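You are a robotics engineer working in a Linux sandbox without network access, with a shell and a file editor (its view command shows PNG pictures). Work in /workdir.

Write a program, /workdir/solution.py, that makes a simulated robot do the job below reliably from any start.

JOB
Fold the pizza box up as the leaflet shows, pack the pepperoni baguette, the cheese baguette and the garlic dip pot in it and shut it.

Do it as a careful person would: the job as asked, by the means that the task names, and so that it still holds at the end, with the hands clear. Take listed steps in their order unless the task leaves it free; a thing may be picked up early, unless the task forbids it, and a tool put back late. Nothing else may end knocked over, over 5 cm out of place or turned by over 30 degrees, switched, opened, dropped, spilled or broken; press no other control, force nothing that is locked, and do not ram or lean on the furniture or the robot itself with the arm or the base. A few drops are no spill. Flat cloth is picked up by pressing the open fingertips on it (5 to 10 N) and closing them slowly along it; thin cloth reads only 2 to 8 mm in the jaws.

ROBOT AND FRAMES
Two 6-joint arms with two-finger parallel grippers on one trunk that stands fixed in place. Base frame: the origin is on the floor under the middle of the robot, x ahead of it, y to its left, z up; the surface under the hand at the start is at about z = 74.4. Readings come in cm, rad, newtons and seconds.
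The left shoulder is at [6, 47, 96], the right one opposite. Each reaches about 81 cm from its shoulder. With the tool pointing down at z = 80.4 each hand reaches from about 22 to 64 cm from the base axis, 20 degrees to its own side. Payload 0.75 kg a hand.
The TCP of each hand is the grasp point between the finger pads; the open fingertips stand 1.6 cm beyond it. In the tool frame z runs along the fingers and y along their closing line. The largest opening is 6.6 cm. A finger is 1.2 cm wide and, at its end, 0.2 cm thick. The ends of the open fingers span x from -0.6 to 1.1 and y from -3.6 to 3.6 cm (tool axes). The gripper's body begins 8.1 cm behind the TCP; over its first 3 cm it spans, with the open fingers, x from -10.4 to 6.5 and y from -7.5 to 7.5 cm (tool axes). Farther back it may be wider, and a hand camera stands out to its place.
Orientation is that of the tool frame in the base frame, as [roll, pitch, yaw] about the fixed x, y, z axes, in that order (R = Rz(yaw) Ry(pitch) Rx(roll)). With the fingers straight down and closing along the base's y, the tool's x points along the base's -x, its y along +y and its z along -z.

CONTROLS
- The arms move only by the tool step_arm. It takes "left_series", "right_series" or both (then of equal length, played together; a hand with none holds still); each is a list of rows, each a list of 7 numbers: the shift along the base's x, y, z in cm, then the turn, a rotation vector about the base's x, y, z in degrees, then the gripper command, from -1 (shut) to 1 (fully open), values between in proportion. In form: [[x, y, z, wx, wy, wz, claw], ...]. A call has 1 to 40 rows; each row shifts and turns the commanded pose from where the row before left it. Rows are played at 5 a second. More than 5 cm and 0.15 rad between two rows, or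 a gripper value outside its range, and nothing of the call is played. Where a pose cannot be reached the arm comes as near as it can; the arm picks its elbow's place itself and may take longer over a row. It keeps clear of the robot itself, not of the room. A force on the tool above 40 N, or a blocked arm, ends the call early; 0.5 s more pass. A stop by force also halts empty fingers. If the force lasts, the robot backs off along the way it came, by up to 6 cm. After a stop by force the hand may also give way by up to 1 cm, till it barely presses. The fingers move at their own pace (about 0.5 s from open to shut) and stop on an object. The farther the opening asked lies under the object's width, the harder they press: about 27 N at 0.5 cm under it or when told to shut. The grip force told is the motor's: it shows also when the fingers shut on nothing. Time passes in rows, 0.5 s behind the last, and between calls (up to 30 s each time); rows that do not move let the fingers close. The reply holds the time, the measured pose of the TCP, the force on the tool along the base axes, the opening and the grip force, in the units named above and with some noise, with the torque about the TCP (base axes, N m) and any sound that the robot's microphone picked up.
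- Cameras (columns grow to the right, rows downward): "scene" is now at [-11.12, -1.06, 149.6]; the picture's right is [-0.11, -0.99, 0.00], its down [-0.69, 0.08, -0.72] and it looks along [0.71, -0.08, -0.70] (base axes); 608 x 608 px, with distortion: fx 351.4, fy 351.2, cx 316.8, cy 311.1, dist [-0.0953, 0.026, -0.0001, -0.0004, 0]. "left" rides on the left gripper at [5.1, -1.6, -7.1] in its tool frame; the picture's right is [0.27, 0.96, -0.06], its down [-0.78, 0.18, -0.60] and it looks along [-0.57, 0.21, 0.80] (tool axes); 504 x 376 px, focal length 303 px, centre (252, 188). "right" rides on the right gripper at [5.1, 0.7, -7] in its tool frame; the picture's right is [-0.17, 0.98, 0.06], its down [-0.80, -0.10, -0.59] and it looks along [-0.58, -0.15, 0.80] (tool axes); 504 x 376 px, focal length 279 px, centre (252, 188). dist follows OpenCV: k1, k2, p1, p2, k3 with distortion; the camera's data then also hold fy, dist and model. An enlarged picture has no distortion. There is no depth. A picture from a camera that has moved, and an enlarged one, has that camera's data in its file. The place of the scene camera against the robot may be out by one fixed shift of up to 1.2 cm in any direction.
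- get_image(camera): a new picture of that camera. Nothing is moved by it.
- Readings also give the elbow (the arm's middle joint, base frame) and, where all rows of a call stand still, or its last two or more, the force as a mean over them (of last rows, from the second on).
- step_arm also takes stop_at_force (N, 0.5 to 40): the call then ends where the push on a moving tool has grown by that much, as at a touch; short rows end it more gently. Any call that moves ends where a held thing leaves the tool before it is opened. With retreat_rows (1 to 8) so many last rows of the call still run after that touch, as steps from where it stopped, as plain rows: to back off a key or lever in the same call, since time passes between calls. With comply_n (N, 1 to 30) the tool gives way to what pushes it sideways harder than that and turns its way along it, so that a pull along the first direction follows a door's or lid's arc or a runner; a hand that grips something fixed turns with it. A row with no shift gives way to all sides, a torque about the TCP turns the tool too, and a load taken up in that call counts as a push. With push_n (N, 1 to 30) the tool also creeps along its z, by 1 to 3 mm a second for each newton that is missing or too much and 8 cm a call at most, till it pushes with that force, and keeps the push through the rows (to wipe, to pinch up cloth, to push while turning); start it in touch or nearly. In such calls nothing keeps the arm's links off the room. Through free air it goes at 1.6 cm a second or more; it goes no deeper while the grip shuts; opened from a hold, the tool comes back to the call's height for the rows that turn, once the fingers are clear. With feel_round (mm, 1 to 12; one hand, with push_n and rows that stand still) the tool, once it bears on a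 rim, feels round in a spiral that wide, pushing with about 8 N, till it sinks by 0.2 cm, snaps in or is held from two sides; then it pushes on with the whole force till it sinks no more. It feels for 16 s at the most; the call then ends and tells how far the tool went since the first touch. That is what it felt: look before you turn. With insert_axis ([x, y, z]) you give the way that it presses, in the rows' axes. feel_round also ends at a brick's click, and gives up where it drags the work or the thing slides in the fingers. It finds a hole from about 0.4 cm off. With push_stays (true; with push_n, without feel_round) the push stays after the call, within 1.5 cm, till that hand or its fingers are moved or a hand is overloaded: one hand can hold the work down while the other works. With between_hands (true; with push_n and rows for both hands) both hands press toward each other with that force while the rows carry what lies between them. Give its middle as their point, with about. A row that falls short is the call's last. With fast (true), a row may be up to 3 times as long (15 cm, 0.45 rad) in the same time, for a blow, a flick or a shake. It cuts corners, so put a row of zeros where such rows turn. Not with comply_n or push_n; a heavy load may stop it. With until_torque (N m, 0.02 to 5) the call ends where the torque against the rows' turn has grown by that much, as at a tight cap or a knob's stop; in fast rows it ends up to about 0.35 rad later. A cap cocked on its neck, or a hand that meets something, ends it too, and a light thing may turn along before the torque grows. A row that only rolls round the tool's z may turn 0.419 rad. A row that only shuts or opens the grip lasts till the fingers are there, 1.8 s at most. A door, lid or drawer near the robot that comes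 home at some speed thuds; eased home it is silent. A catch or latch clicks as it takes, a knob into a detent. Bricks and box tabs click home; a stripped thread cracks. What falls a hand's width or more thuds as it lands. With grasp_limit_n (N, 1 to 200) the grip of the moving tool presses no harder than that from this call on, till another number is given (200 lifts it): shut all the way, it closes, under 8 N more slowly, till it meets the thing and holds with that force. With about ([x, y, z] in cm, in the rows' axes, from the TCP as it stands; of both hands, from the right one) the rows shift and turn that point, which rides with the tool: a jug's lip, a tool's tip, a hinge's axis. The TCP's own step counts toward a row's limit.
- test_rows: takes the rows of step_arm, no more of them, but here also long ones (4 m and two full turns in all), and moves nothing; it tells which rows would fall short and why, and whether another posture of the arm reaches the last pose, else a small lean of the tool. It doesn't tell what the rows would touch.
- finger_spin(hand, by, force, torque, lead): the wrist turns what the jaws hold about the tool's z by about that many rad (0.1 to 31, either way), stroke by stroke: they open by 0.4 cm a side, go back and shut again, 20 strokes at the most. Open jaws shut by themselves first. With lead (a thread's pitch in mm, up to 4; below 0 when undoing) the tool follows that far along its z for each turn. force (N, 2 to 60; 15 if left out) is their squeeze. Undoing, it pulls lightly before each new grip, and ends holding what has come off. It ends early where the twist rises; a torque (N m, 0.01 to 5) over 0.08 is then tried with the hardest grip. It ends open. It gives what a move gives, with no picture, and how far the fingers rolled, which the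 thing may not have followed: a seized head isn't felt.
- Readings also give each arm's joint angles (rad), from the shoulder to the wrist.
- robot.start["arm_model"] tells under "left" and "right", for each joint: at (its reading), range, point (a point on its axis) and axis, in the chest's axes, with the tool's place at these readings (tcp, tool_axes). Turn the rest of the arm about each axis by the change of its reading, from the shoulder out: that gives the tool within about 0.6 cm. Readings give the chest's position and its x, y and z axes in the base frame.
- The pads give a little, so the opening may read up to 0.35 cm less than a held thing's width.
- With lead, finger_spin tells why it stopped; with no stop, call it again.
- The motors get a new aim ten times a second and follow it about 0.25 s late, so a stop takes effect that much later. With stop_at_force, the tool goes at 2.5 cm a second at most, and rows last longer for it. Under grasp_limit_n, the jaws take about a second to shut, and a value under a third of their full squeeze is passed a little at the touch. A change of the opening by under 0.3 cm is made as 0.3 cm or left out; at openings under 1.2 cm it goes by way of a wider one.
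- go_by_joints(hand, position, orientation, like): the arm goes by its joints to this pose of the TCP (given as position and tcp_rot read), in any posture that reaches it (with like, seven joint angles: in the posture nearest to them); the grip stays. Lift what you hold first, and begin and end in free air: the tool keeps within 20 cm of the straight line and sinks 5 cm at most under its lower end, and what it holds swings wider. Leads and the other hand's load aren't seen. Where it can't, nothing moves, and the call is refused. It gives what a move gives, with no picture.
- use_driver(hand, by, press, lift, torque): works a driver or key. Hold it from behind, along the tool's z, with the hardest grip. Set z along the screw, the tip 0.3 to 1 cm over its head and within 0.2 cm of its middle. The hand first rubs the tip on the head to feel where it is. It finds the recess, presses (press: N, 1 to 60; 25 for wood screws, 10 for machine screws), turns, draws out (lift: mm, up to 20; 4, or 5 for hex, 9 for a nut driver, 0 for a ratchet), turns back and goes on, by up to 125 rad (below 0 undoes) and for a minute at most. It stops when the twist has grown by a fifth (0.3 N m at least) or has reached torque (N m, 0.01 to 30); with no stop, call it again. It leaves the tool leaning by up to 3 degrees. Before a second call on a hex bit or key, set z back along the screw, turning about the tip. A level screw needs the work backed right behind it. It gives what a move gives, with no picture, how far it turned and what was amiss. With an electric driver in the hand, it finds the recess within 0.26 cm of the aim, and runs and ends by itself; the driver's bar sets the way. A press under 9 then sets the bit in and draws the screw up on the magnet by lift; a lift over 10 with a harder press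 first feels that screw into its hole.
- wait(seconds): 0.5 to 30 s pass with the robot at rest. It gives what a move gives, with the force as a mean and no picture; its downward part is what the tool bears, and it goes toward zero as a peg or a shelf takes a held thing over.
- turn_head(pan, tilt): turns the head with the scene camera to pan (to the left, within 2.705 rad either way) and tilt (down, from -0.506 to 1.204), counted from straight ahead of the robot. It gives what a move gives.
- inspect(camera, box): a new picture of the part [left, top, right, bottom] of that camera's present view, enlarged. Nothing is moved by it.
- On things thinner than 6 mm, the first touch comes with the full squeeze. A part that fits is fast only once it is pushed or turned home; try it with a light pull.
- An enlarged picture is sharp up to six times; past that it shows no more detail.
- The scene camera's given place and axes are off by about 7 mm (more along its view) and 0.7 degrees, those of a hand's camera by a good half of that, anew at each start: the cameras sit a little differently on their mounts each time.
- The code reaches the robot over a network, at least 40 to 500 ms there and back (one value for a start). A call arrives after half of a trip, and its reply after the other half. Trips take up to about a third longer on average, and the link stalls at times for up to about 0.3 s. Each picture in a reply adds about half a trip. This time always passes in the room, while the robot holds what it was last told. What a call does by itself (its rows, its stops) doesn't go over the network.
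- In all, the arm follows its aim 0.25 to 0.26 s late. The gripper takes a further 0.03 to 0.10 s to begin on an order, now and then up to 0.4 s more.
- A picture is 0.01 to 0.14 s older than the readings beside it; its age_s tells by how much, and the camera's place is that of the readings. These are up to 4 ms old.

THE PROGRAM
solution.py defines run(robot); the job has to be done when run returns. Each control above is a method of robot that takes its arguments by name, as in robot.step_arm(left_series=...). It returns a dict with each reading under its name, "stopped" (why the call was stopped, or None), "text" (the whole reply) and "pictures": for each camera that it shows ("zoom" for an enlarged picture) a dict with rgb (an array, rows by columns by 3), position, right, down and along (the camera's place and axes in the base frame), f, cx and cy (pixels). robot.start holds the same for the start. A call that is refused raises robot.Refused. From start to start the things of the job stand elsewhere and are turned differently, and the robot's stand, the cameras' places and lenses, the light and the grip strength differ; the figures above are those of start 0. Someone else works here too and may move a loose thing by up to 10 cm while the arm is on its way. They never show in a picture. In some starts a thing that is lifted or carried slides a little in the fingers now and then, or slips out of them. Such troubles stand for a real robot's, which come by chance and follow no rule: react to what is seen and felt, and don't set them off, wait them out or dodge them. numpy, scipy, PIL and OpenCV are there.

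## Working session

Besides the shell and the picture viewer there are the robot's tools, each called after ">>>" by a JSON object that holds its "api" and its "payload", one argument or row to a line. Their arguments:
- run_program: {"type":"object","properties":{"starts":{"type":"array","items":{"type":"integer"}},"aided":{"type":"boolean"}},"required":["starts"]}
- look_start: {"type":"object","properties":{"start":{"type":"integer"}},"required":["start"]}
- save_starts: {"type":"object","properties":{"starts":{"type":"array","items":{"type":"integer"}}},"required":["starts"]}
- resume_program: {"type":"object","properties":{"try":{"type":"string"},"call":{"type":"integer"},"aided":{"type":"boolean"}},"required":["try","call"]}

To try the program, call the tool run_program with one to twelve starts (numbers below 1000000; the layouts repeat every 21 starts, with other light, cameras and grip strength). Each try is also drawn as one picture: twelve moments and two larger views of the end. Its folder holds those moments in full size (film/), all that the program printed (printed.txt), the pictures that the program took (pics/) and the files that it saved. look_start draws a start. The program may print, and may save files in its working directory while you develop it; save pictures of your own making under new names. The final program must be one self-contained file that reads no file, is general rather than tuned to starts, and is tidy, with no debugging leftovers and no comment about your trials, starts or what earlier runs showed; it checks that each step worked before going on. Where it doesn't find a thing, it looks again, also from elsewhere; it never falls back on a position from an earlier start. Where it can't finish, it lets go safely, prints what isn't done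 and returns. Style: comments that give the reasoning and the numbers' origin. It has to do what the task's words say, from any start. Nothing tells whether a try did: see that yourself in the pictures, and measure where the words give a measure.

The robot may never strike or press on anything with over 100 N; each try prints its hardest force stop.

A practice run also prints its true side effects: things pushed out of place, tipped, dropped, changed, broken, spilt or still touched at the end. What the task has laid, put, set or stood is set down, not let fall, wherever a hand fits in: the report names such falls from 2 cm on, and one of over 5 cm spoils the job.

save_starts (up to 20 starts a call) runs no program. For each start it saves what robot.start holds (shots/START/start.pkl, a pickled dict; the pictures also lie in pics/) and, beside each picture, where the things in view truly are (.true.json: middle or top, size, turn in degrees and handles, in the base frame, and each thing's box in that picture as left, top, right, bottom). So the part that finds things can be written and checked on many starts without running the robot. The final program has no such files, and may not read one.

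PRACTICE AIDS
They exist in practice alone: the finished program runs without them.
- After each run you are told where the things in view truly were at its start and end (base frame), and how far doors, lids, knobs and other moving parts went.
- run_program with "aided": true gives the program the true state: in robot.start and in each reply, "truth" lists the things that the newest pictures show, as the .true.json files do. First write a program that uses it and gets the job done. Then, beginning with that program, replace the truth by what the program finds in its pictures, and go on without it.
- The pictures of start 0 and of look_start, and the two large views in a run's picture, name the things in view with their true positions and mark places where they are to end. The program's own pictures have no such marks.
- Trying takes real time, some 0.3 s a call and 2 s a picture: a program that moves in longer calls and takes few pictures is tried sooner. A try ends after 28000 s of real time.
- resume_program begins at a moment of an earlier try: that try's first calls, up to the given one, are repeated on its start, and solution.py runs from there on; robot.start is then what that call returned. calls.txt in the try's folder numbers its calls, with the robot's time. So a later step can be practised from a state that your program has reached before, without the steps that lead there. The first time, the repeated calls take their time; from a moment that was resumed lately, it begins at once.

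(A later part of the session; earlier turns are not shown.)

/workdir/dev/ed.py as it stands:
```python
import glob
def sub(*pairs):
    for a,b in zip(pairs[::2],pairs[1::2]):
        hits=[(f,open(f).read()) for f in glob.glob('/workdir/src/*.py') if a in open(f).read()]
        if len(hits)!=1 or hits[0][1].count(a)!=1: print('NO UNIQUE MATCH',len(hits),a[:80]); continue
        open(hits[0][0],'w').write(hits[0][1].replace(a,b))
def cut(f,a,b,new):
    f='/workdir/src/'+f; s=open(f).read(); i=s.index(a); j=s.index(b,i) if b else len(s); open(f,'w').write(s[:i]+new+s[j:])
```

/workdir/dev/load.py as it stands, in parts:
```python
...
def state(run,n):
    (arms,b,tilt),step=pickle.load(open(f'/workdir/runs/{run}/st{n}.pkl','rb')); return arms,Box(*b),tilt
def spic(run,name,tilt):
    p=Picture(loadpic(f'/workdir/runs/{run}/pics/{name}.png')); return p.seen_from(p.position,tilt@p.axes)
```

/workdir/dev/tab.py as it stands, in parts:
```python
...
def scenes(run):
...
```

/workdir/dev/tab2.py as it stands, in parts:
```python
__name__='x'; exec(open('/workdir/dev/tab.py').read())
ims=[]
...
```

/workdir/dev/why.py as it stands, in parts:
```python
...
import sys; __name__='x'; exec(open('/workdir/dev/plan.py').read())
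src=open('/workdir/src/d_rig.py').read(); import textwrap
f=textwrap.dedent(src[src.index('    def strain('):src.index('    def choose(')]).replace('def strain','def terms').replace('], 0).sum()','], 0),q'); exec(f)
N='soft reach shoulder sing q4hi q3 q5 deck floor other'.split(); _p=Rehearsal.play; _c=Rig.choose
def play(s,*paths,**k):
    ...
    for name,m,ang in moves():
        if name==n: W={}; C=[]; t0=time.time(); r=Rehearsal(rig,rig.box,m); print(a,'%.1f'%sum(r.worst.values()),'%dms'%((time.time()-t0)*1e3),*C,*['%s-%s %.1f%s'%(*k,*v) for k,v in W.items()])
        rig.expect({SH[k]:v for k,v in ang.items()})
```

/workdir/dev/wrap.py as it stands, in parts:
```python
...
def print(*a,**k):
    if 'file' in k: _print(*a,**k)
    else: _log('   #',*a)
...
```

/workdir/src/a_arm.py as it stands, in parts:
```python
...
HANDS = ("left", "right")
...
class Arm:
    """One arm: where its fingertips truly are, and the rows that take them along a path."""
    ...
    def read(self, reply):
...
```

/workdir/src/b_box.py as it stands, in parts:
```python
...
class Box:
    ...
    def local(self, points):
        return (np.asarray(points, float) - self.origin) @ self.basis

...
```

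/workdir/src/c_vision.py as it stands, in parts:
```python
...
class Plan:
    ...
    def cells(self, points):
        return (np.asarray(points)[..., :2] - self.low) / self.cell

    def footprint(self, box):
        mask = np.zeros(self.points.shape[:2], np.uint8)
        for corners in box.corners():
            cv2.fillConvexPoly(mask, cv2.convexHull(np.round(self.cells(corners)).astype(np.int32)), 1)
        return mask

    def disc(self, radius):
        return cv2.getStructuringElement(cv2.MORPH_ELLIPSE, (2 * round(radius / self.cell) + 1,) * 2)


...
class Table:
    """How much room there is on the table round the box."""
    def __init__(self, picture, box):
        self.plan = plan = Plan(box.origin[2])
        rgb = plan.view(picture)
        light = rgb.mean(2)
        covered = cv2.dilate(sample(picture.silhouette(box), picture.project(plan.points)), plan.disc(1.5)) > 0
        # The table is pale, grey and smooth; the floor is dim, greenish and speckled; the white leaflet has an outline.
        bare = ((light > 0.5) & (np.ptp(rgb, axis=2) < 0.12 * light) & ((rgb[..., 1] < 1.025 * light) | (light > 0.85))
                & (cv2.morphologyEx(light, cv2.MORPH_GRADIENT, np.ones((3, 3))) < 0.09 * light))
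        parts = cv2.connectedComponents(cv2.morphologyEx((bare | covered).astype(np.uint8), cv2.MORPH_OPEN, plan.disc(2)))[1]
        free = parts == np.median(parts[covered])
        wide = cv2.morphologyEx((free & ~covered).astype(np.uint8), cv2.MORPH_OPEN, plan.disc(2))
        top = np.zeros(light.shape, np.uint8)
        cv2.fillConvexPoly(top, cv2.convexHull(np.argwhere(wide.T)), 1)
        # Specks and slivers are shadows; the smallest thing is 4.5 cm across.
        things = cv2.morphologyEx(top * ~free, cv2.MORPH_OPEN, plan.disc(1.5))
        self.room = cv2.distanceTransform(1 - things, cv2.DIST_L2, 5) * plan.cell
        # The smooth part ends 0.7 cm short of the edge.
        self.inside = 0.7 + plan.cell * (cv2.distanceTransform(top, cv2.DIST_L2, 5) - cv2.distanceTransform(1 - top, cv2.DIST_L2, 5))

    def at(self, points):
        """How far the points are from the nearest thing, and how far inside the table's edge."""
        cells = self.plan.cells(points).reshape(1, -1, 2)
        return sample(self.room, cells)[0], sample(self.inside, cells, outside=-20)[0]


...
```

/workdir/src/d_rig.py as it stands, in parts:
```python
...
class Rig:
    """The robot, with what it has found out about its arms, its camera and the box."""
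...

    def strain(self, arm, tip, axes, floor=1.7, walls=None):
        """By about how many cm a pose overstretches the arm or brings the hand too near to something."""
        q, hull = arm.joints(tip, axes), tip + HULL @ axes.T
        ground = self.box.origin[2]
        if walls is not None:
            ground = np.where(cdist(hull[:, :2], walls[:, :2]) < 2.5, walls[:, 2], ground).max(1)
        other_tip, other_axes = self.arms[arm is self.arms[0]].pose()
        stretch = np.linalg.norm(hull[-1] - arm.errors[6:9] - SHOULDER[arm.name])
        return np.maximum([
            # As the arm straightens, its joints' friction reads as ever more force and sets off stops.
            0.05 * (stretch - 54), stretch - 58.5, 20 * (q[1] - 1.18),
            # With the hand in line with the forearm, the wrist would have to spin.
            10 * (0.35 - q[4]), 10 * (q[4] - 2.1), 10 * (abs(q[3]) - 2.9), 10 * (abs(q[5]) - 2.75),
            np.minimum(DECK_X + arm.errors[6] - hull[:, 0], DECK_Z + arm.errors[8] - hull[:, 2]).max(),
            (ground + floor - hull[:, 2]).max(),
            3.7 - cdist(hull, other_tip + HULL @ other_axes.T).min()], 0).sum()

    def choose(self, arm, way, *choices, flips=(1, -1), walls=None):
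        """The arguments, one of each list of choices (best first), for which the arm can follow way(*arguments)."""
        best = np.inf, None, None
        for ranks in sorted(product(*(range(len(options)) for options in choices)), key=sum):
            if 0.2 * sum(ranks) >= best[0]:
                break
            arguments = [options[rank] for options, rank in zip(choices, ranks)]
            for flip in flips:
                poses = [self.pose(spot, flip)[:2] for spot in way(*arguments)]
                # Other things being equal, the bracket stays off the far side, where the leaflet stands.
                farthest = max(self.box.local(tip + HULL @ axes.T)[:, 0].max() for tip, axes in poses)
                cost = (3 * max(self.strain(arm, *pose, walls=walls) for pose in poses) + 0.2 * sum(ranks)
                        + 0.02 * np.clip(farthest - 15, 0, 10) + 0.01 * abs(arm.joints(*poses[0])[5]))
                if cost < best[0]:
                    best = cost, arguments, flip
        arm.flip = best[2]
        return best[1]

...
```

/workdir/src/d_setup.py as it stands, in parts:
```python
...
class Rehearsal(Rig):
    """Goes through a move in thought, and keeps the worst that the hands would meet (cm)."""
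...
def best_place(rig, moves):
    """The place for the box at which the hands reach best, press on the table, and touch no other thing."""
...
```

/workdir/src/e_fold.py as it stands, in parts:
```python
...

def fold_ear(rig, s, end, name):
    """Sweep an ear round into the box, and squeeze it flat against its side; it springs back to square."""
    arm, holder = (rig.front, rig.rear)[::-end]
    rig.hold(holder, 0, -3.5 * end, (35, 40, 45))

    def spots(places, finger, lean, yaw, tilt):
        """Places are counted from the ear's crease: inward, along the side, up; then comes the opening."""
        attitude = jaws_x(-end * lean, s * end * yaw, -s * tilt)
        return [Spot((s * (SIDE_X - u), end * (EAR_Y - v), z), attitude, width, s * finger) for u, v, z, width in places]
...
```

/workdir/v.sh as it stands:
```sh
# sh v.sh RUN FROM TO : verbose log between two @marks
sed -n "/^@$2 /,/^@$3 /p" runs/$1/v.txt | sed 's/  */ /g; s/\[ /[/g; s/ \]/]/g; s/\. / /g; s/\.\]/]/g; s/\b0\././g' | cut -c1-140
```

View /tmp/m.png

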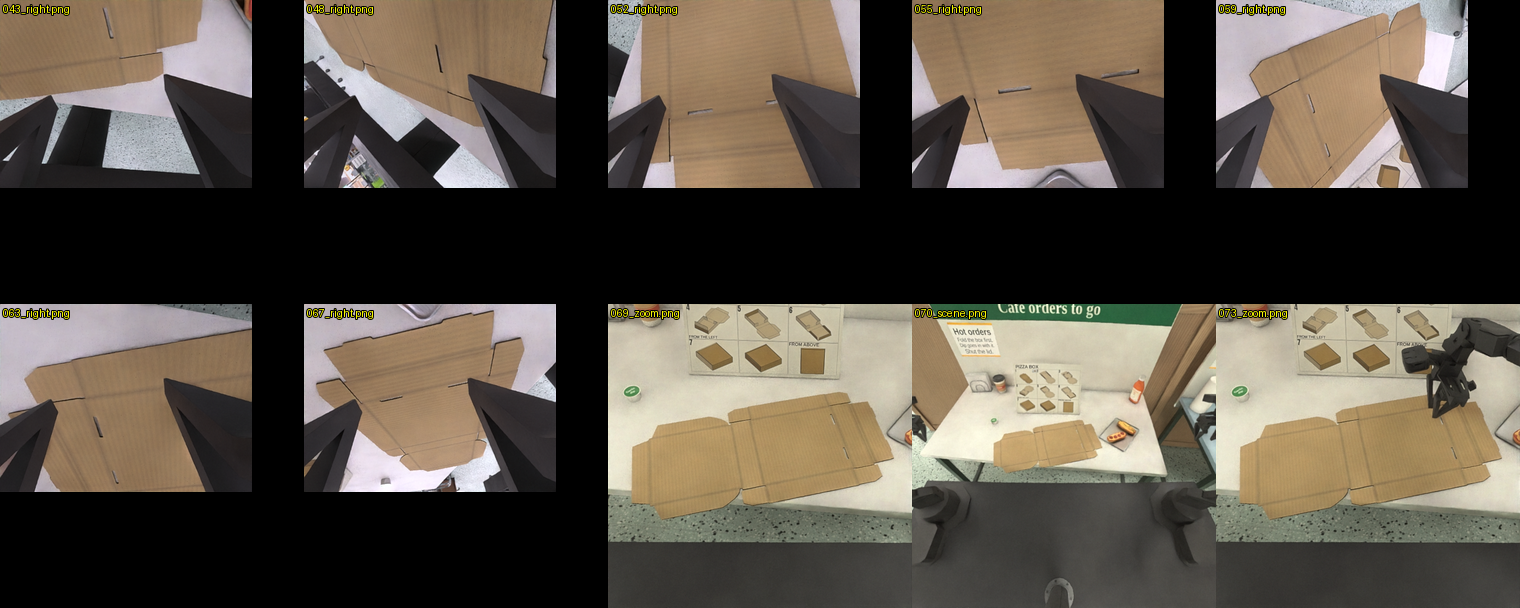

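```bash
cd /workdir && python3 - <<'E'
exec(open('dev/ed.py').read())
cut('c_vision.py','        # Specks and slivers are shadows;','    def at(self, points)','''        # The smallest thing is 4.5 cm across. What is grey and less than 9 cm across is a shadow.
        patches = cv2.morphologyEx(top * ~free, cv2.MORPH_OPEN, plan.disc(1.5))
        coloured = ((np.ptp(rgb, axis=2) > 0.2 * light) & (light > 0.3)).astype(np.uint8)
        telling = (cv2.erode(patches * coloured, plan.disc(0.5)) | cv2.erode(patches, plan.disc(4.5))) > 0
        numbers = cv2.connectedComponents(patches)[1]
        self.room = -plan.depth(np.isin(numbers, numbers[telling]).astype(np.uint8))
        # The smooth part ends 0.7 cm short of the edge.
        self.inside = plan.depth(top) + 0.7

''')
sub('''    def footprint(self, box):
        mask = np.zeros(self.points.shape[:2], np.uint8)
        for corners in box.corners():
            cv2.fillConvexPoly(mask, cv2.convexHull(np.round(self.cells(corners)).astype(np.int32)), 1)
        return mask
''','''    def depth(self, mask):
        """How far (cm) each cell lies inside a mask; negative outside it."""
        return self.cell * (cv2.distanceTransform(mask, cv2.DIST_L2, 5) - cv2.distanceTransform(1 - mask, cv2.DIST_L2, 5))
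''')
E
grep -n footprint src/* dev/*.py | head -3
cat > dev/replan.py <<'E'
__name__='x'; exec(open('/workdir/dev/tab.py').read())
src=open('/workdir/src/d_rig.py').read(); import textwrap
f=textwrap.dedent(src[src.index('    def strain('):src.index('    def choose(')]).replace('def strain','def terms').replace('], 0).sum()','], 0),q'); exec(f)
N='soft reach shoulder sing q4hi q3 q5 deck floor other'.split()
class Why(Rehearsal):
    def play(s,*paths,**k):
        w0=dict(s.worst); Rehearsal.play(s,*paths)
        for p in paths:
            t,q=terms(s,p.arm,*p.arm.aim); ex=[s.worst[p.arm]-t.sum()] if s.worst[p.arm]>w0[p.arm] else [0]
            for n,v in zip(N+['table'],[*t,*ex]):
                if v>W.get((p.arm.name[0],n),(.25,))[0]: W[p.arm.name[0],n]=v,s.box.local(p.arm.aim[0]).round().astype(int)
        return True
def mkrig(run,n,name=None):
    arms,b,tilt=state(run,n); rig=Rig.__new__(Rig); rig.arms=[Arm(h) for h in HANDS]
    for a,d in zip(rig.arms,arms): a.__dict__.update(d)
    rig.box=b; rig.engaged=[]; rig.clicks=0; rig.untouched=False
    if name: rig.table=Table(spic(run,name,tilt),b)
    return rig
def why(rig,b,ms):
    global W; W={}; w=sum(sum(Why(rig,b,m).worst.values()) for m in ms)
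    return '(%.1f,%.1f,%.0f) %.1f '%(*b.origin[:2],b.yaw,w)+' '.join('%s-%s %.1f'%(*k,v[0]) for k,v in W.items())
def mv(l):
    w=l.split()[2:]; f=globals()[w[0]]
    if w[0]=='fold_ear': return partial(f,s=int(w[1]),end=int(w[2]),name=' '.join(w[3:]))
    return partial(f,s=int(w[1])) if len(w)==2 else close_lid if w[0]=='put_in' else f
if 'replan' in sys.argv[0]:
  for run in sys.argv[1:]:
    L=[l for l in open(f'/workdir/runs/{run}/log.txt') if re.match(r'@\d+ t=',l)]; S=dict(scenes(run)); print('##',run)
    for i,l in enumerate(L):
        n=int(l.split()[0][1:])
        if 'drag' not in l or n not in S or (i and 'drag' in L[i-1]): continue
        nxt=next(x for x in L[i:] if 'drag' not in x); ms=[mv(nxt)]+[crease_near_side]*(i==0)
        rig=mkrig(run,n,S[n]); t0=time.time(); g=best_place(rig,ms); t0=time.time()-t0
        print(n,*nxt.split()[2:4],why(rig,rig.box,ms),'->',why(rig,g,ms) if g is not rig.box else 'stay','%.0fs'%t0)
E
python3 dev/replan.py 057_start{0,2,7,12,14,15}
```

```text
## 057_start0
55 raise_ear (41.1,-9.9,-7) 0.4 r-sing 0.4 -> (40.5,-11.0,0) 0.0  0s
131 fold_side -1 (41.7,-10.5,-8) 0.0  -> stay 0s
175 crease_far_side (44.6,-9.0,-4) 2.2 l-reach 1.8 l-soft 0.3 -> (39.0,-7.0,0) 0.0  1s
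418 crease_lid (40.8,-6.7,1) 7.5 r-soft 0.5 r-reach 5.0 r-q4hi 2.1 -> (40.5,-19.0,0) 0.0  1s
455 fold_wing 1 (40.7,-19.6,-1) 0.0  -> stay 0s
640 put_in pepperoni (44.4,-20.6,5) 8.9 l-soft 0.5 l-reach 5.4 l-shoulder 3.0 -> (42.0,-9.0,4) 0.0  0s
## 057_start2
98 fold_side -1 (42.1,-14.1,1) 0.2  -> stay 0s
282 crease_front_wall (40.4,-10.4,9) 3.9 l-soft 0.3 l-reach 2.5 l-shoulder 1.1 -> (39.0,-9.0,4) 0.2  2s
316 crease_top_strip (38.8,-5.3,14) 0.0  -> (40.5,-11.0,8) 0.0  0s
355 roll_front_over (40.7,-11.3,11) 0.0  -> stay 0s
418 roll_front_over (41.9,-9.8,12) 0.0  -> stay 0s
477 crease_lid (45.0,-10.8,15) 1.3 r-soft 0.3 r-reach 1.0 -> (40.5,-17.0,0) 0.0  0s
513 fold_wing 1 (40.8,-17.4,-0) 0.8 l-table 0.8 -> (42.0,-19.0,4) 0.0  0s
583 fold_wing -1 (44.5,-19.8,14) 4.3 l-deck 4.3 l-sing 0.8 -> (42.0,-15.0,0) 0.0  0s
628 crease_lid (43.3,-15.1,2) 0.1  -> stay 0s
692 fold_flap (42.0,-21.0,-12) 0.1  -> (40.5,-15.0,0) 0.0  0s
759 put_in pepperoni (42.4,-16.8,1) 5.8 l-soft 0.4 l-reach 2.6 l-shoulder 2.9 -> (39.0,-11.0,4) 0.0  1s
## 057_start7
57 raise_ear (44.3,-4.6,34) 21.7 r-q5 3.9 r-reach 10.2 r-shoulder 5.4 r-soft 0.7 -> (42.0,-5.0,4) 0.1  2s
255 fold_side -1 (44.6,-5.0,8) 0.0  -> stay 0s
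304 flatten_ear (48.8,-4.8,11) 0.1  -> (42.0,-3.0,0) 0.0  0s
334 crease_far_side (42.6,-5.5,-1) 0.1  -> (40.5,-3.0,-4) 0.0  0s
369 fold_side 1 (45.3,-4.4,3) 0.2  -> (42.0,-3.0,-4) 0.0  0s
434 fold_ear -1 (43.8,-5.4,-1) 0.0  -> stay 0s
589 roll_front_over (43.4,-5.1,-0) 3.5 r-table 3.5 -> (40.5,-7.0,-4) 0.0  0s
672 crease_lid (43.8,-3.2,-5) 10.2 r-soft 0.6 r-reach 7.8 r-q4hi 1.9 -> (40.5,-15.0,8) 0.0  1s
765 fold_wing -1 (40.3,-15.2,6) 4.4 l-deck 4.4 -> (42.0,-15.0,0) 0.0  0s
829 put_in pepperoni (43.6,-15.1,3) 0.9 l-soft 0.3 l-reach 0.6 -> (42.0,-9.0,0) 0.0  0s
## 057_start12
56 raise_ear (48.1,-3.1,19) 25.1 r-soft 0.6 r-reach 7.7 r-shoulder 5.6 -> (46.5,-15.0,-4) 0.0  6s
## 057_start14
55 raise_ear (36.3,8.1,18) 4.0 l-sing 2.3 l-q3 1.6 -> (40.5,9.0,0) 0.0  0s
166 crease_near_side (40.9,8.9,5) 0.8 l-sing 0.8 -> (42.0,7.0,-4) 0.0  0s
204 fold_side -1 (41.8,6.5,-0) 0.0  -> stay 0s
449 crease_lid (43.6,4.9,-1) 9.0 l-soft 0.6 l-reach 7.1 l-q4hi 1.3 -> (42.0,19.0,0) 0.0  1s
582 put_in pepperoni (44.0,18.9,-4) 11.7 l-table 4.0 r-soft 0.4 r-reach 4.3 r-shoulder 3.0 -> (42.0,7.0,0) 0.0  0s
677 close_lid (42.5,8.3,-4) 0.0  -> stay 0s
## 057_start15
56 raise_ear (48.6,0.1,13) 26.0 r-soft 0.6 r-reach 7.3 r-shoulder 6.0 -> (40.5,-1.0,-16) 6.4 l-table 3.0 r-sing 2.8 r-q3 0.5 r-q5 1.1 8s
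187 crease_near_side (39.6,-4.8,1) 6.7 l-deck 1.6 l-table 4.6 r-sing 0.4 -> (45.0,-3.0,4) 0.1  2s
275 fold_side 1 (45.7,-2.5,4) 1.4 r-shoulder 0.9 -> (40.5,-3.0,0) 0.0  0s
468 crease_lid (39.0,-4.2,-3) 6.2 r-soft 0.4 r-reach 4.0 r-q4hi 1.7 -> (40.5,-15.0,8) 0.0  1s
536 fold_wing -1 (40.8,-15.2,6) 5.1 l-deck 5.1 -> (42.0,-15.0,0) 0.0  0s
647 put_in pepperoni (43.7,-16.9,-1) 6.7 l-soft 0.4 l-reach 2.9 l-shoulder 3.5 -> (42.0,-9.0,0) 0.0  0s
```

```bash
cd /workdir && for s in 7 15 2 14; do n=$(grep -m1 close_lid runs/057_start$s/log.txt | cut -d' ' -f1 | tr -d @); echo "## $s"; sh v.sh 057_start$s $n 99999 | sed -n '5,16p'; done
```

```text
## 7
 942 pinch_side r [-10.2 -3 3] e [.1 .1 0] F [0 -1 -8] w3.5
 943 pinch_side r [-10.2 -3 3] e [-0 -0 .1] F [9 5 -3] w0.2
 press r [-10.27 -3.09 3.11]
 chose raise_lid l [] 1 strain .0
 946 raise_lid l [0 40 1.5] e [.1 -.2 .2] F [-5 0 5] w6.6
 947 raise_lid l [0 34.5 .6] e [-.2 0 -.3] F [-7 2 5] w6.6
 948 raise_lid l [0 34.5 .6] e [.1 0 -0] F [0 1 -8] w6.6
 949 raise_lid l [0 32.8 8.3] e [-.1 0 -.2] F [0 0 -8] w6.6 bw=10 lid=13
 950 raise_lid l [0 28.2 14.9] e [.3 .1 -.2] F [1 0 -8] w6.6 bw=20 lid=24
 951 raise_lid l [0 19.1 21.1] e [.2 .1 .2] F [-8 6 0] w6.6 bw=44 lid=29
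 952 raise_lid l [0 8.2 22.3] e [0 -.2 -.2] F [-9 7 2] w6.6 bw=74
 953 raise_lid l [0 8.1 18.3] e [-.1 .1 .2] F [1 -1 5] w0.0 bw=78 lid=26
## 15
 743 pinch_side r [-10.2 -3 3] e [0 -0 -.1] F [7 4 -2] w0.2
 press r [-10.22 -3.03 2.93]
 chose raise_lid l [] 1 strain .0
 746 raise_lid l [0 40 1.5] e [.2 .2 -0] F [-6 0 4] w6.6
 747 raise_lid l [0 34.5 .6] e [-.1 .1 -.1] F [-6 3 6] w6.6
 748 raise_lid l [0 32.8 8.3] e [-.2 .1 -.1] F [4 0 -8] w6.6 bw=5 lid=19
 749 raise_lid l [0 28.2 14.9] e [.4 -0 -.4] F [1 0 -8] w6.6 bw=15 lid=31
 750 raise_lid l [0 19.1 21.1] e [.1 -0 .2] F [-7 6 1] w6.6 bw=36 lid=40
 751 raise_lid l [0 8.2 22.3] e [.1 0 -.4] F [-7 6 2] w6.6 bw=60 lid=46
 752 raise_lid l [0 8.1 18.3] e [-0 -.1 .3] F [-7 5 4] w0.0 lid=48
 753 raise_lid l [0 4.4 16.4] e [-.1 .2 0] F [-7 9 4] w0.0 bw=71 lid=53
 754 raise_lid l [0 2.5 15.1] e [-.1 -.1 -.1] F [-7 10 4] w0.0 bw=78 lid=56
## 2
 857 pinch_side r [-10.2 -3 3] e [-.1 -0 -.1] F [1 0 2] w3.5
 858 pinch_side r [-10.2 -3 3] e [-0 0 -0] F [-6 -2 0] w0.2
 press r [-10.21 -3.06 2.99]
 chose raise_lid l [] 1 strain .0
 861 raise_lid l [0 40 1.5] e [.2 -0 .1] F [-5 1 4] w6.6
 862 raise_lid l [0 34.5 .6] e [-0 -0 -.2] F [-4 3 5] w6.6
 863 raise_lid l [0 32.8 8.3] e [0 -0 .1] F [0 0 -8] w6.6 bw=5 lid=20
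 864 raise_lid l [0 28.2 14.9] e [.1 .1 -.3] F [1 0 -8] w6.6 bw=14 lid=32
 865 raise_lid l [0 19.1 21.1] e [.1 -0 -.1] F [-6 7 1] w6.6 bw=22 lid=56
 866 raise_lid l [0 8.2 22.3] e [.1 0 -.6] F [-7 10 1] w6.6 bw=25 lid=84 flap=58
 867 raise_lid l [0 8.1 18.3] e [0 -.3 3] F [-3 4 18] w0.0 beL=100 beR=98 bw=23 lid=87
 868 raise_lid l [0 4.4 16.4] e [0 -.6 .6] F [-1 -1 15] w0.0 beL=160 beR=159 lid=125 wL=101 wR=102
## 14
 697 pinch_side l [-10.2 -3 3] e [-.1 0 -.1] F [-6 -4 6] w0.2
 press l [-10.28 -2.95 2.89]
 chose raise_lid r [] 1 strain .0
 700 raise_lid r [0 40 1.5] e [-0 -.1 0] F [-7 1 5] w6.6
 701 raise_lid r [0 34.5 .6] e [.1 0 -.1] F [-8 2 5] w6.6
 702 raise_lid r [0 32.8 8.3] e [.2 0 -.1] F [0 0 -8] w6.6 bw=8 lid=16
 703 raise_lid r [0 28.2 14.9] e [0 .2 -.1] F [1 0 -8] w6.6 bw=18 lid=28
 704 raise_lid r [0 19.1 21.1] e [.2 0 -.3] F [-8 5 0] w6.6 bw=33 lid=44
 705 raise_lid r [0 8.2 22.3] e [.2 -0 -.1] F [-9 7 2] w6.6 bw=54 lid=53
 706 raise_lid r [0 8.1 18.3] e [-.2 -0 .2] F [0 0 4] w0.0 lid=59
 707 raise_lid r [0 4.4 16.4] e [.4 .4 .7] F [-11 13 9] w0.0 beL=109 beR=108 bw=59 lid=64 x=431 y=76 yaw=-179
 708 raise_lid r [0 2.5 15.1] e [1.7 .8 1.6] F [-9 17 17] w0.0 beL=119 beR=115 bw=61 x=439 y=86 yaw=-175
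```

```bash
cd /workdir; grep -h -A4 fold_wing runs/057_start{0,2,14,15}/log.txt | grep -v '^--' | grep -E 'fold_wing|w[LR]=|!|#' | cut -c1-130; sh v.sh 057_start7 709 765
```

```text
@470 t=1304 fold_wing 1
   ! 481 fold_wing stopped stopped in row 3 (left hand): the force on the tool passed its limit at 40 N (the rea
   = [ 43.1 -19.6] 1 lid=5(4) wR=85(7) p540
@497 t=1375 fold_wing 1
   ! 507 fold_wing stopped stopped in row 3 (left hand): the force on the tool passed its limit at 40 N (the rea
   = [ 42.8 -19.8] 1 lid=3(2) wR=83(9) p568
   = [ 42.9 -20. ] 1 lid=12(10) wR=82(9) p586
@543 t=1502 fold_wing 1
   ! 553 fold_wing stopped stopped in row 3 (left hand): the force on the tool passed its limit at 40 N (the rea
   = [ 43. -20.] 3 lid=4(2) wR=94(92) p616
@573 t=1578 fold_wing -1
   = [ 44.4 -20.6] 5 lid=3(2) wL=95(95) p644
@528 t=1276 fold_wing 1
   ! 537 fold_wing stopped stopped in row 2 (right hand): the force on the tool passed its limit at 40 N (the re
   = [ 44.8 -19.4] 15 lid=4(6) wR=1(11) p594
@554 t=1338 fold_wing 1
   ! 565 fold_wing stopped stopped in row 3 (left hand): the force on the tool passed its limit at 40 N (the rea
   = [ 44.5 -19.8] 14 lid=4(5) wR=97(96) p623
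@600 t=1443 fold_wing -1
   = [ 43.3 -15.1] 2 lid=3(4) wL=95(95) p668
   ! 640 drag_box left hand  row 6 (row 6: joint 2 at its end (1 is at the shoulder); short by 0.6 cm and 0.017 ra
@486 t=1176 fold_wing 1
   ! 497 fold_wing stopped stopped in row 3 (right hand): the force on the tool passed its limit at 40 N (the re
   = [41.8 19.2] 1 lid=5(5) wR=103(101) p561
@515 t=1239 fold_wing -1
   = [43.7 19.2] -3 lid=3(4) wL=95(96) p589
@506 t=1240 fold_wing 1
   ! 519 fold_wing stopped stopped in row 2 (left hand): the force on the tool passed its limit at 40 N (the rea
   = [ 40.8 -15.2] 6 lid=4(5) wR=97(95) p577
@551 t=1334 fold_wing -1
   = [ 43.7 -16.8] -0 lid=3(5) wL=62(54) p621
@598 t=1444 fold_wing -1
   = [ 43.7 -16.9] -1 lid=5(6) wL=95(97) p667
@709 t=1605 fold_wing 1
 chose fold_wing l [50] -1 strain .0
 712 fold_wing l [13.1 36.5 1.5] e [0 .1 .1] F [-8 4 5] w5.0 in=94 tilt=0
 713 fold_wing l [13.1 32.3 .6] e [0 -.1 -.3] F [-7 5 5] w5.0
 714 fold_wing l [13.1 32.3 .6] e [.1 0 .2] F [10 -5 -10] w5.0
 715 fold_wing l [13.1 32.3 1.2] e [-.1 0 -0] F [10 -5 -10] w5.0
 chose fold_wing r [45, 0] -1 strain .0
 717 fold_wing r [2 26 2] e [.3 .3 .4] F [-10 -11 8] w3.0 bw=2 lid=6 wR=2
 718 fold_wing r [2 26 .6] e [.3 .4 1.3] F [3 2 18] w3.0 lid=4 wR=12 tilt=2
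 press r [2.12 26.07 1.19]
 720 fold_wing l [13 32 2.1] e [.5 -1.2 1.9] F [0 0 -6] w5.0 wR=7 x=403 y=-160 tilt=5
 721 fold_wing l [13 32 2.1] e [.1 .1 -.2] F [0 0 4] w5.0
 723 fold_wing l [13.1 36.5 1.5] e [.2 .1 .2] F [9 -5 -9] w5.0
 chose push_over l [36] -1 strain .0
 725 push_over l [14.6 30.5 1.3] e [-.2 .1 -0] F [0 1 4] w6.6
 726 push_over l [13.5 30.5 .8] e [.1 -0 .1] F [10 -6 -9] w6.6
 727 push_over l [9.7 30.5 3] e [-1.8 -.7 -.4] F [10 -6 -7] w4.0
 728 push_over l [7.1 30.5 1.8] e [.5 0 .3] F [9 -7 -8] w3.0
 729 push_over l [6.9 30.5 1.5] e [.1 .2 -.1] F [0 0 4] w3.0
 731 push_over l [10.8 30.5 3.1] e [-.1 .2 -.3] F [-9 5 3] w4.0
 = [40.5 -15.1] 7 lid=6(6) wR=80(8) p779
@736 t=1667 fold_wing 1
 chose fold_wing l [50] -1 strain .0
 739 fold_wing l [13.1 36.5 1.5] e [-.2 0 -.1] F [-7 4 5] w5.0 lid=6 tilt=0
 740 fold_wing l [13.1 32.3 .6] e [-.1 .1 0] F [-8 5 5] w5.0
 741 fold_wing l [13.1 32.3 1.2] e [.1 .1 -.2] F [5 -2 -9] w5.0
 chose fold_wing r [45, 0] -1 strain .0
 743 fold_wing r [2 26 2] e [.3 -.2 .2] F [-13 -11 7] w3.0 wR=9
 744 fold_wing r [2 26 .6] e [.6 .2 1] F [-6 -6 18] w3.0 lid=3 wR=22 y=-158 tilt=2
 press r [2.43 26 1.19]
 746 fold_wing l [13 32 2.1] e [.4 .8 -.8] F [19 -4 -28] w5.2 wR=29 x=401 y=-161 tilt=4
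 747 fold_wing l [13 32 2.1] e [.5 .7 -.8] F [15 0 -36] w5.2
 749 fold_wing l [13.1 36.5 1.5] e [-.4 -.3 -0] F [11 -3 -10] w5.0 wR=14
 chose push_over l [36] -1 strain .0
 751 push_over l [14.6 30.5 1.3] e [-.3 .2 -.2] F [1 0 4] w6.6
 752 push_over l [13.5 30.5 .8] e [.3 .1 .1] F [12 -6 -9] w6.6
 753 push_over l [13.5 30.5 .8] e [.2 .1 .1] F [-2 3 3] w6.6
 754 push_over l [13.5 30.5 .8] e [.3 .1 0] F [-5 5 5] w6.6 wR=12
 755 push_over l [9.7 30.5 3] e [-.3 -.1 .3] F [15 -3 -3] w4.1 wR=100
 756 push_over l [8.4 30.5 3] e [-.4 -0 -.2] F [16 -4 -7] w3.1 wR=130
 757 push_over l [7.3 30.5 2.1] e [0 -.1 .1] F [6 0 6] w3.0 wR=150
 758 push_over l [6.9 30.5 1.5] e [-0 -.2 -0] F [4 0 7] w3.0 wR=164
 760 push_over l [10.8 30.5 3.1] e [-.2 -.1 -0] F [-10 3 4] w4.0 wR=97
 = [40.3 -15.2] 6 lid=5(5) wR=98(97) p808
@765 t=1731 drag_box 42,-15,0
```

```bash
cd /workdir && sh v.sh 057_start15 551 598 | cut -c1-120; sh v.sh 057_start7 781 808 | cut -c1-120 | tail -16;  sh v.sh 057_start7 285 304 | cut -c1-120 | tail -13
```

```text
@551 t=1334 fold_wing -1
 chose fold_wing l [50] 1 strain .0
 554 fold_wing l [-13.1 36.5 1.5] e [.3 .1 .1] F [-4 1 6] w5.0 lid=7 x=422 y=-160 yaw=1
 555 fold_wing l [-13.1 32.3 .6] e [-.1 0 -.2] F [-2 4 6] w5.0
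 556 fold_wing l [-13.1 32.3 1.2] e [-0 .1 .2] F [5 -3 -12] w5.0
 chose fold_wing r [45, 0] -1 strain .0
 558 fold_wing r [-2 26 2] e [.2 .3 .1] F [-7 -10 7] w3.1
 559 fold_wing r [-2 26 .6] e [.2 .3 .8] F [5 6 16] w3.1 bw=-2 lid=5 wL=12 x=425
 press r [-1.93 25.74 .68]
 561 fold_wing l [-13 32 2.1] e [-.2 .2 -.6] F [-5 11 -21] w5.1 bw=-3 lid=3 wL=25 x=434 y=-168 yaw=3
 562 fold_wing l [-13 32 2.1] e [.1 .1 -0] F [-3 11 -19] w5.1 wL=36 x=436
 564 fold_wing l [-13.1 36.5 1.5] e [.7 -.2 .9] F [1 -1 1] w5.0 wL=17
 chose push_over l [36] -1 strain .0
 566 push_over l [-14.6 30.5 1.3] e [-.3 .1 0] F [-4 3 5] w6.6
 567 push_over l [-13.5 30.5 .8] e [-.1 -0 .1] F [-9 5 8] w6.6
 568 push_over l [-9.7 30.5 3] e [.1 -.5 .3] F [-9 0 -2] w4.1 wL=67 x=440 y=-177 yaw=1
 569 push_over l [-8.6 30.5 3.1] e [.5 -.2 .1] F [-12 0 6] w3.1 wL=90
 570 push_over l [-7.4 30.5 2.3] e [-.7 -.1 -.2] F [-13 2 9] w3.1
 571 push_over l [-7.1 30.5 1.8] e [-.9 -.2 -.1] F [-18 4 12] w3.2 wL=92
 572 push_over l [-6.9 30.5 1.5] e [-.8 -.3 -0] F [-21 7 17] w3.3 wL=96
 573 push_over l [-6.9 30.5 1.5] e [-.5 -.4 -.2] F [-25 9 17] w3.3 x=438 y=-180
 575 push_over l [-10.8 30.5 3.1] e [1.6 .9 .6] F [6 -4 -9] w4.0 wL=67
 = [43.7 -16.8] -0 lid=3(5) wL=62(54) p621
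@580 t=1398 crease_lid
 chose crease_lid l [40, 0] 1 strain .0
 583 crease_lid l [0 17.5 2] e [-.2 .2 .1] F [-7 8 6] w4.0 lid=5 wL=54
 584 crease_lid l [0 17.5 .6] e [.1 -.1 .4] F [-4 4 16] w4.0 lid=3
 press l [.08 17.38 .95]
 chose pinch_front_wall r [0] 1 strain .0
 587 pinch_front_ r [0 -10.3 6.5] e [-.2 -.2 .2] F [1 0 4] w3.5
 588 pinch_front_ r [0 -10.3 2.5] e [-.1 0 -0] F [0 0 4] w3.5
 589 pinch_front_ r [0 -10.3 2.5] e [-0 -.1 -.1] F [-8 -3 2] w0.8
 590 tip_up r [-0 -2.8 18.5] e [0 -.1 -.2] F [-19 -18 0] w0.9 bw=8 lid=33 y=-147 tilt=41
 592 tip_up r [-0 -7.9 11.2] e [.1 -0 -.1] F [10 8 -3] w0.9 bw=2 lid=19 y=-171 tilt=20
 594 tip_up r [-0 -10.3 2.7] e [-.3 .1 .3] F [1 0 4] w0.8 top=85 in=95 bw=-2 lid=12 x=436 y=-179 yaw=-1 tilt=1
 = [43.5 -16.8] -1 lid=12(11) p639
@598 t=1444 fold_wing -1
 788 fold_wing r [-2 26 2] e [.1 .2 .5] F [-9 -12 10] w2.8 lid=7 x=421
 789 fold_wing r [-2 26 .6] e [.2 .4 1] F [1 1 17] w2.9 lid=2 wL=20 y=-156
 press r [-1.79 26.28 1.16]
 791 fold_wing l [-13 32 2.1] e [-.1 .2 -.4] F [-7 11 -21] w5.2 wL=37 x=430 y=-160 yaw=3 tilt=3
 792 fold_wing l [-13 32 2.1] e [.2 .1 0] F [-6 12 -20] w5.2 wL=45 x=432
 794 fold_wing l [-13.1 36.5 1.5] e [.4 -.2 .8] F [3 -2 -6] w5.0 wL=24
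 chose push_over l [36] -1 strain .0
 796 push_over l [-14.6 30.5 1.3] e [0 .1 0] F [-4 4 6] w6.6
 797 push_over l [-13.5 30.5 .8] e [-.1 -0 -0] F [-6 3 5] w6.6
 798 push_over l [-9.7 30.5 3] e [.4 -.2 .2] F [-9 1 -7] w4.1 wL=91
 799 push_over l [-8.3 30.5 2.9] e [-0 -.2 .2] F [-14 3 7] w3.0 wL=111
 800 push_over l [-7.5 30.5 2.3] e [.1 -.2 .2] F [-10 1 9] w3.0 wL=133
 801 push_over l [-6.9 30.5 1.5] e [.1 -0 .2] F [-6 0 10] w3.0 wL=155
 803 push_over l [-10.8 30.5 3.1] e [.9 .7 -0] F [8 -4 -7] w4.0 wL=91
 = [43.5 -15.1] 3 lid=5(4) wL=92(91) p851
@808 t=1824 fold_flap
 288 fold_side l [0 4 2] e [.1 0 .2] F [-4 6 5] w5.0 x=479
 289 fold_side l [0 4 .6] e [.1 -.1 .2] F [-1 5 15] w5.0 x=481
 press l [.07 3.95 .76]
 chose push_over r [20] 1 strain .0
 292 push_over r [-15.8 -5.5 1.5] e [-.3 -0 0] F [2 1 4] w6.6
 293 push_over r [-14.8 -5.5 .8] e [.1 0 0] F [-11 -5 4] w6.5
 294 push_over r [-10.2 -5.5 3.8] e [.2 -.1 -.2] F [-18 -5 0] w4.1 sL=87 x=483 y=-60
 295 push_over r [-8.7 -5.5 3.8] e [-.1 -0 -.1] F [-20 -6 2] w3.1 sL=102 x=485 yaw=12
 296 push_over r [-7.6 -5.5 3.1] e [0 0 .1] F [-20 -7 4] w3.1 sL=125
 297 push_over r [-7.3 -5.5 2.8] e [.1 0 .2] F [-21 -6 7] w3.1 sL=135 beL=-2
 299 push_over r [-11.5 -5.5 3.8] e [.7 .1 .6] F [14 6 -6] w4.0 sL=81 y=-58
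 = [48.8 -4.8] 11 sL=80(81) p341
@304 t=689 drag_box 39,-5,-16
```

```bash
cd /workdir && sh v.sh 057_start7 635 672 | cut -c1-130 | sed 's/roll_front_o //' | tail -27; n=$(grep -m1 roll_front runs/057_start14/log.txt | cut -d' ' -f1 | tr -d @); sh v.sh 057_start14 $n 449 | sed 's/roll_front_o //'| tail -19;  sh v.sh 057_start2 370 418 | sed 's/roll_front_o //'| sed -n '8,32p'
```

```text
 645 r [0 -11.5 4] e [.1 .2 -0] F [-3 -8 -4] w6.6 feL=97 feR=94 fw=87 top=61
 646 r [0 -10.9 4.1] e [.3 -.5 0] F [2 0 5] w4.9 feL=93 feR=91 fw=86 top=59
 647 r [0 -10.9 4.1] e [.4 -.3 -.1] F [-9 -9 6] w4.9 feL=96 feR=93 fw=87
 648 r [0 -10.9 4.1] e [.3 -.2 -0] F [8 0 -4] w5.0 feL=99 feR=97 fw=89
 649 r [0 -11 4.1] e [-.1 -.1 -0] F [0 -5 -2] w4.9 feL=103 feR=100 fw=91 in=11
 650 r [0 -11 4.1] e [-.1 .1 -0] F [-9 -10 6] w4.9 sL=88 sR=88 feL=105 top=82 in=10
 651 r [0 -11 4.1] e [-.2 .2 .2] F [-10 -18 9] w4.7 sL=92 sR=90 top=87 in=19
 652 r [0 -11 3.2] e [-.1 .4 .8] F [0 -4 23] w4.5 feL=102 top=85 in=25
 ! 653 roll_front_over stopped stopped in row 6 (right hand): the held thing left the tool; the commanded pose is no
 654 r [0 -11 2.4] e [-.7 0 -1.4] F [3 3 0] w3.7 sL=90 feL=90 feR=90 fw=88 top=97 in=47
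 655 r [0 -11 2.4] e [-.3 -0 -.2] F [-1 0 -7] w3.6 in=45
 ! 656 roll_front_over stopped stopped in row 4 (right hand): the held thing left the tool; the commanded pose is no
 657 r [0 -11 1.8] e [-.1 .1 .3] F [1 3 1] w2.9 in=52
 658 r [0 -11 1.8] e [-.1 0 .3] F [-10 -11 8] w2.8
 659 r [0 -11 1.5] e [.1 .2 .2] F [1 2 10] w2.4 in=60
 660 r [0 -10.4 1.3] e [0 .6 .5] F [11 13 -4] w2.1 in=64
 661 r [0 -10.4 1.2] e [.1 .5 .7] F [7 10 5] w2.0 top=93 in=68
 662 r [0 -10.4 1] e [.1 .6 .7] F [-11 -9 28] w2.1
 663 r [0 -10.4 1] e [.1 .6 .6] F [-11 -8 36] w2.2 top=90 in=72
 664 r [0 -10.4 1.3] e [.1 -0 .2] F [7 14 12] w0.9 sL=88 sR=88 fw=90 top=71 in=109
 665 r [0 -10.4 1.2] e [.1 0 .2] F [7 13 15] w1.1 top=73 in=106
 ! 666 roll_front_over heard click, click
 666 r [0 -10.4 1] e [.1 -.1 -.3] F [-11 -7 35] w0.9 top=82 in=98
 ! 667 roll_front_over stopped stopped in row 1 (right hand): the force on the tool passed its limit at 61 N (the re
 = [43.8 -3.2] -5 fw=89(89) top=81(82) in=20(97) p715
@671 STEP fold_lid_edges
@672 t=1519 drag_box 40.5,-15,8
 ! 430 roll_front_over stopped stopped in row 4 (left hand): the held thing left the tool; the commanded pose is now
 431 l [0 -11 2.4] e [-.5 .3 -1.5] F [3 2 0] w3.8 feL=90 feR=90 fw=89 top=97 in=44
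 ! 432 roll_front_over stopped stopped in row 4 (left hand): the held thing left the tool; the commanded pose is now
 433 l [0 -11 2.4] e [-.6 .2 -1] F [-1 0 3] w3.7 in=47
 434 l [0 -11 2.4] e [-.6 .2 -1] F [5 7 -14] w3.8 top=95
 ! 435 roll_front_over stopped stopped in row 4 (left hand): the held thing left the tool; the commanded pose is now
 436 l [0 -11 1.8] e [-.1 .1 .2] F [5 4 0] w2.8 sR=90 top=97 in=53
 437 l [0 -11 1.8] e [-.1 .1 .2] F [-1 -1 8] w2.7
 ! 438 roll_front_over stopped stopped in row 4 (left hand): the held thing left the tool; the commanded pose is now
 439 l [0 -11 1.5] e [-0 .2 .2] F [3 1 0] w2.3 in=61
 440 l [0 -11 1.5] e [-0 .2 .1] F [2 4 5] w2.3
 441 l [0 -10.4 1.3] e [-0 .3 .4] F [11 9 -5] w1.2 top=72 in=102
 442 l [0 -10.4 1.2] e [-0 .2 .5] F [11 9 0] w1.1 top=70 in=109
 ! 443 roll_front_over heard click, click
 443 l [0 -10.4 1] e [-0 .1 .5] F [-16 -11 26] w0.8 top=82 in=98
 ! 444 roll_front_over stopped stopped in row 2 (left hand): the force on the tool passed its limit at 40 N (the rea
 = [43.6 4.9] -1 sR=80(89) fw=90(90) top=81(82) in=20(97) p494
@448 STEP fold_lid_edges
@449 t=1089 drag_box 42,19,0
 378 r [0 -16 1.3] e [-.4 -.1 -.1] F [2 -1 4] w6.6
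 379 r [0 -14.6 .9] e [.1 .1 -.1] F [-8 0 4] w6.6
 380 r [0 -11.5 4] e [.1 .2 .2] F [13 -4 -9] w6.6 feR=94 fw=84 top=59
 381 r [0 -10.9 4.1] e [.1 -.8 -.1] F [-9 0 3] w4.9 feR=90 fw=78 top=61
 382 r [0 -10.9 4.1] e [.2 -.5 -0] F [4 -4 3] w4.9 fw=81
 383 r [0 -10.9 4.1] e [0 -.3 -.1] F [0 -4 -3] w4.9 feL=92 feR=95 fw=84 top=59
 384 r [0 -11 4.1] e [-.1 .3 -0] F [1 -2 -6] w4.9 sL=82 sR=80 feL=105 feR=108 fw=92 top=63 in=3
 385 r [0 -11 4.1] e [0 .1 .4] F [-13 -7 12] w4.9 sL=83 sR=83 feR=110 in=18
 386 r [0 -11 4.1] e [0 .3 1] F [-19 -14 26] w4.4 sR=85 top=58 in=36
 387 r [0 -11 4.1] e [0 .2 .6] F [-12 -11 36] w4.4 sL=86 sR=86 top=52 in=49
 ! 388 roll_front_over stopped stopped in row 6 (right hand): the held thing left the tool; the commanded pose is no
 389 r [0 -11 3.2] e [-.5 0 -2.1] F [3 1 -2] w4.0 sL=88 sR=88 feL=89 feR=89 fw=86 top=74 in=61
 390 r [0 -11 3.2] e [-.9 -.1 -1.9] F [9 2 -24] w3.9 top=72 in=63 x=423
 ! 391 roll_front_over stopped stopped in row 8 (right hand): the force on the tool passed its limit at 40 N (the re
 392 r [0 -11 3.2] e [-.9 -.2 -1.9] F [3 0 0] w4.5 sL=85 sR=85 fw=80 top=62 in=43
 393 r [0 -11 2.4] e [-.8 .1 -1] F [10 5 -13] w4.4 top=51 in=55
 394 r [0 -11 2.4] e [-.3 .2 -.5] F [-2 0 -19] w4.4 sL=83 sR=83 feL=88 feR=88 top=49 bw=1 x=426 yaw=13
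 395 r [0 -11 1.8] e [-.1 .5 .1] F [14 9 -16] w4.4
 396 r [0 -11 1.5] e [-.1 .7 .2] F [5 8 -5] w4.3 fw=78 in=56
 397 r [0 -10.4 1.3] e [.1 1 .5] F [11 11 -16] w4.3 feL=86 feR=86 fw=71 in=59 x=428
 398 r [0 -10.4 1.2] e [.1 .7 .3] F [12 13 -13] w4.3 fw=66 in=61
 399 r [0 -10.4 1] e [.1 .2 .2] F [-12 5 6] w4.2 sL=86 sR=86 fw=67 top=39 in=76
 400 r [0 -10.4 1] e [.1 -.1 .1] F [-8 5 12] w4.1 sL=89 sR=89 feL=88 feR=88 top=37 in=83
 401 r [0 -10.4 1.3] e [0 -.3 -.2] F [14 12 -13] w4.1 fw=59 in=81
 402 r [0 -10.4 1.2] e [0 -.4 -0] F [15 11 -14] w4.1 feL=86 feR=86 fw=54
```

```bash
cd /workdir && grep -n -A14 'put_in garlic' runs/057_start0/v.txt | head -16 | cut -c1-150; grep -h -A12 'put_in pepp' runs/057_start7/v.txt | cut -c1-130; grep -h 'food ' runs/057*/log.txt
```

```text
479:@711 t=1889 put_in garlic dip pot (array([-0.4, 48.7]), -85, 4.3)  0
480-     chose put_in l [30, 0, 0] -1 strain 0.0
481-      716 put_in l [-0.3 48.8  3.8] e [-0.1 -0.   0.1] F [3 0 5] w6.6
482-      717 put_in l [-0.3 48.8  3. ] e [ 0.1 -0.  -0.1] F [-7  0  5] w6.6
483-      718 put_in l [-0.3 48.8  0.8] e [-0.  -0.1  0. ] F [1 0 5] w6.6
484-      721 put_in l [-0.3 48.8  6.8] e [0.  0.1 0.1] F [ 0  0 -8] w4.3
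485-      723 put_in l [0.  5.9 6.8] e [ 0.2  0.  -0.1] F [ 1 -1 -8] w4.2 x=429 y=-383 yaw=-1
486-      724 put_in l [0.  5.9 1.1] e [-0.3  0.   0.2] F [ 2 -1  5] w4.2 lid=-0 flap=55
487-      725 put_in l [0.  5.9 1.1] e [-0.1 -0.1  0. ] F [-12  13   4] w4.2
488-   # Stopped: the box cannot be made out. Not done: packing, shutting the box.
489-END 730 t=1938 sL=89 sR=89 feL=90 feR=90 beL=92 beR=92 fw=89 top=84 in=96 bw=0 lid=-0 wL=95 wR=92 flap=55
@864 t=1930 put_in pepperoni baguette (array([  8.6, -28.6]), -61, 5.7)  -8.0
     chose put_in r [10, 0, 0] -1 strain 0.0
      869 put_in r [  8.7 -28.7   3.8] e [-0.   0.   0.1] F [2 0 4] w6.6 x=432 y=-79
      870 put_in r [  8.7 -28.7   3.1] e [-0.   0.   0.1] F [1 0 5] w6.6
      871 put_in r [  8.7 -28.7   0.8] e [-0.1  0.1 -0.1] F [-6 -2  6] w6.6
      874 put_in r [  8.7 -28.7   6.8] e [ 0.2 -0.4 -0. ] F [ 0  0 -8] w4.8
      876 put_in r [ 4.3 -1.6  6.8] e [ 0.2 -0.1 -0.2] F [ 1  0 -7] w4.8
      877 put_in r [ 4.3 -1.6  0.8] e [-0.3 -0.1  0. ] F [-1 -1  4] w4.8
      878 put_in r [ 4.3 -1.6  0.8] e [0.1 0.1 0.1] F [-14 -10   2] w4.8
   = [43.5 -6.9] 0 p925
@887 t=1960 put_in cheese baguette (array([  9. , -38.8]), -83, 5.5)  8.0
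     chose put_in r [0, 0, 0] -1 strain 0.0
      892 put_in r [  9.  -39.1   3.8] e [ 0.1 -0.   0.2] F [2 0 4] w6.6
food 38,-73:4.7/0.05 40,39:4.3/0.42 44,-54:5.4/0.97 32,-49:5.1/0.47
food 39,48:4.6/0.53 68,-45:5.0/0.87 72,-34:4.9/0.50
food 21,-34:3.0/0.07 34,35:4.6/0.60 65,-47:5.4/0.93 58,-43:6.0/0.61
food 64,44:4.2/0.33 58,-38:6.3/0.58 50,-31:5.2/0.93
food 48,30:4.6/0.42 32,-53:5.3/0.36 29,-46:5.1/0.74
food 33,47:4.4/0.46 52,-45:5.5/0.38 52,-35:5.7/0.77
```

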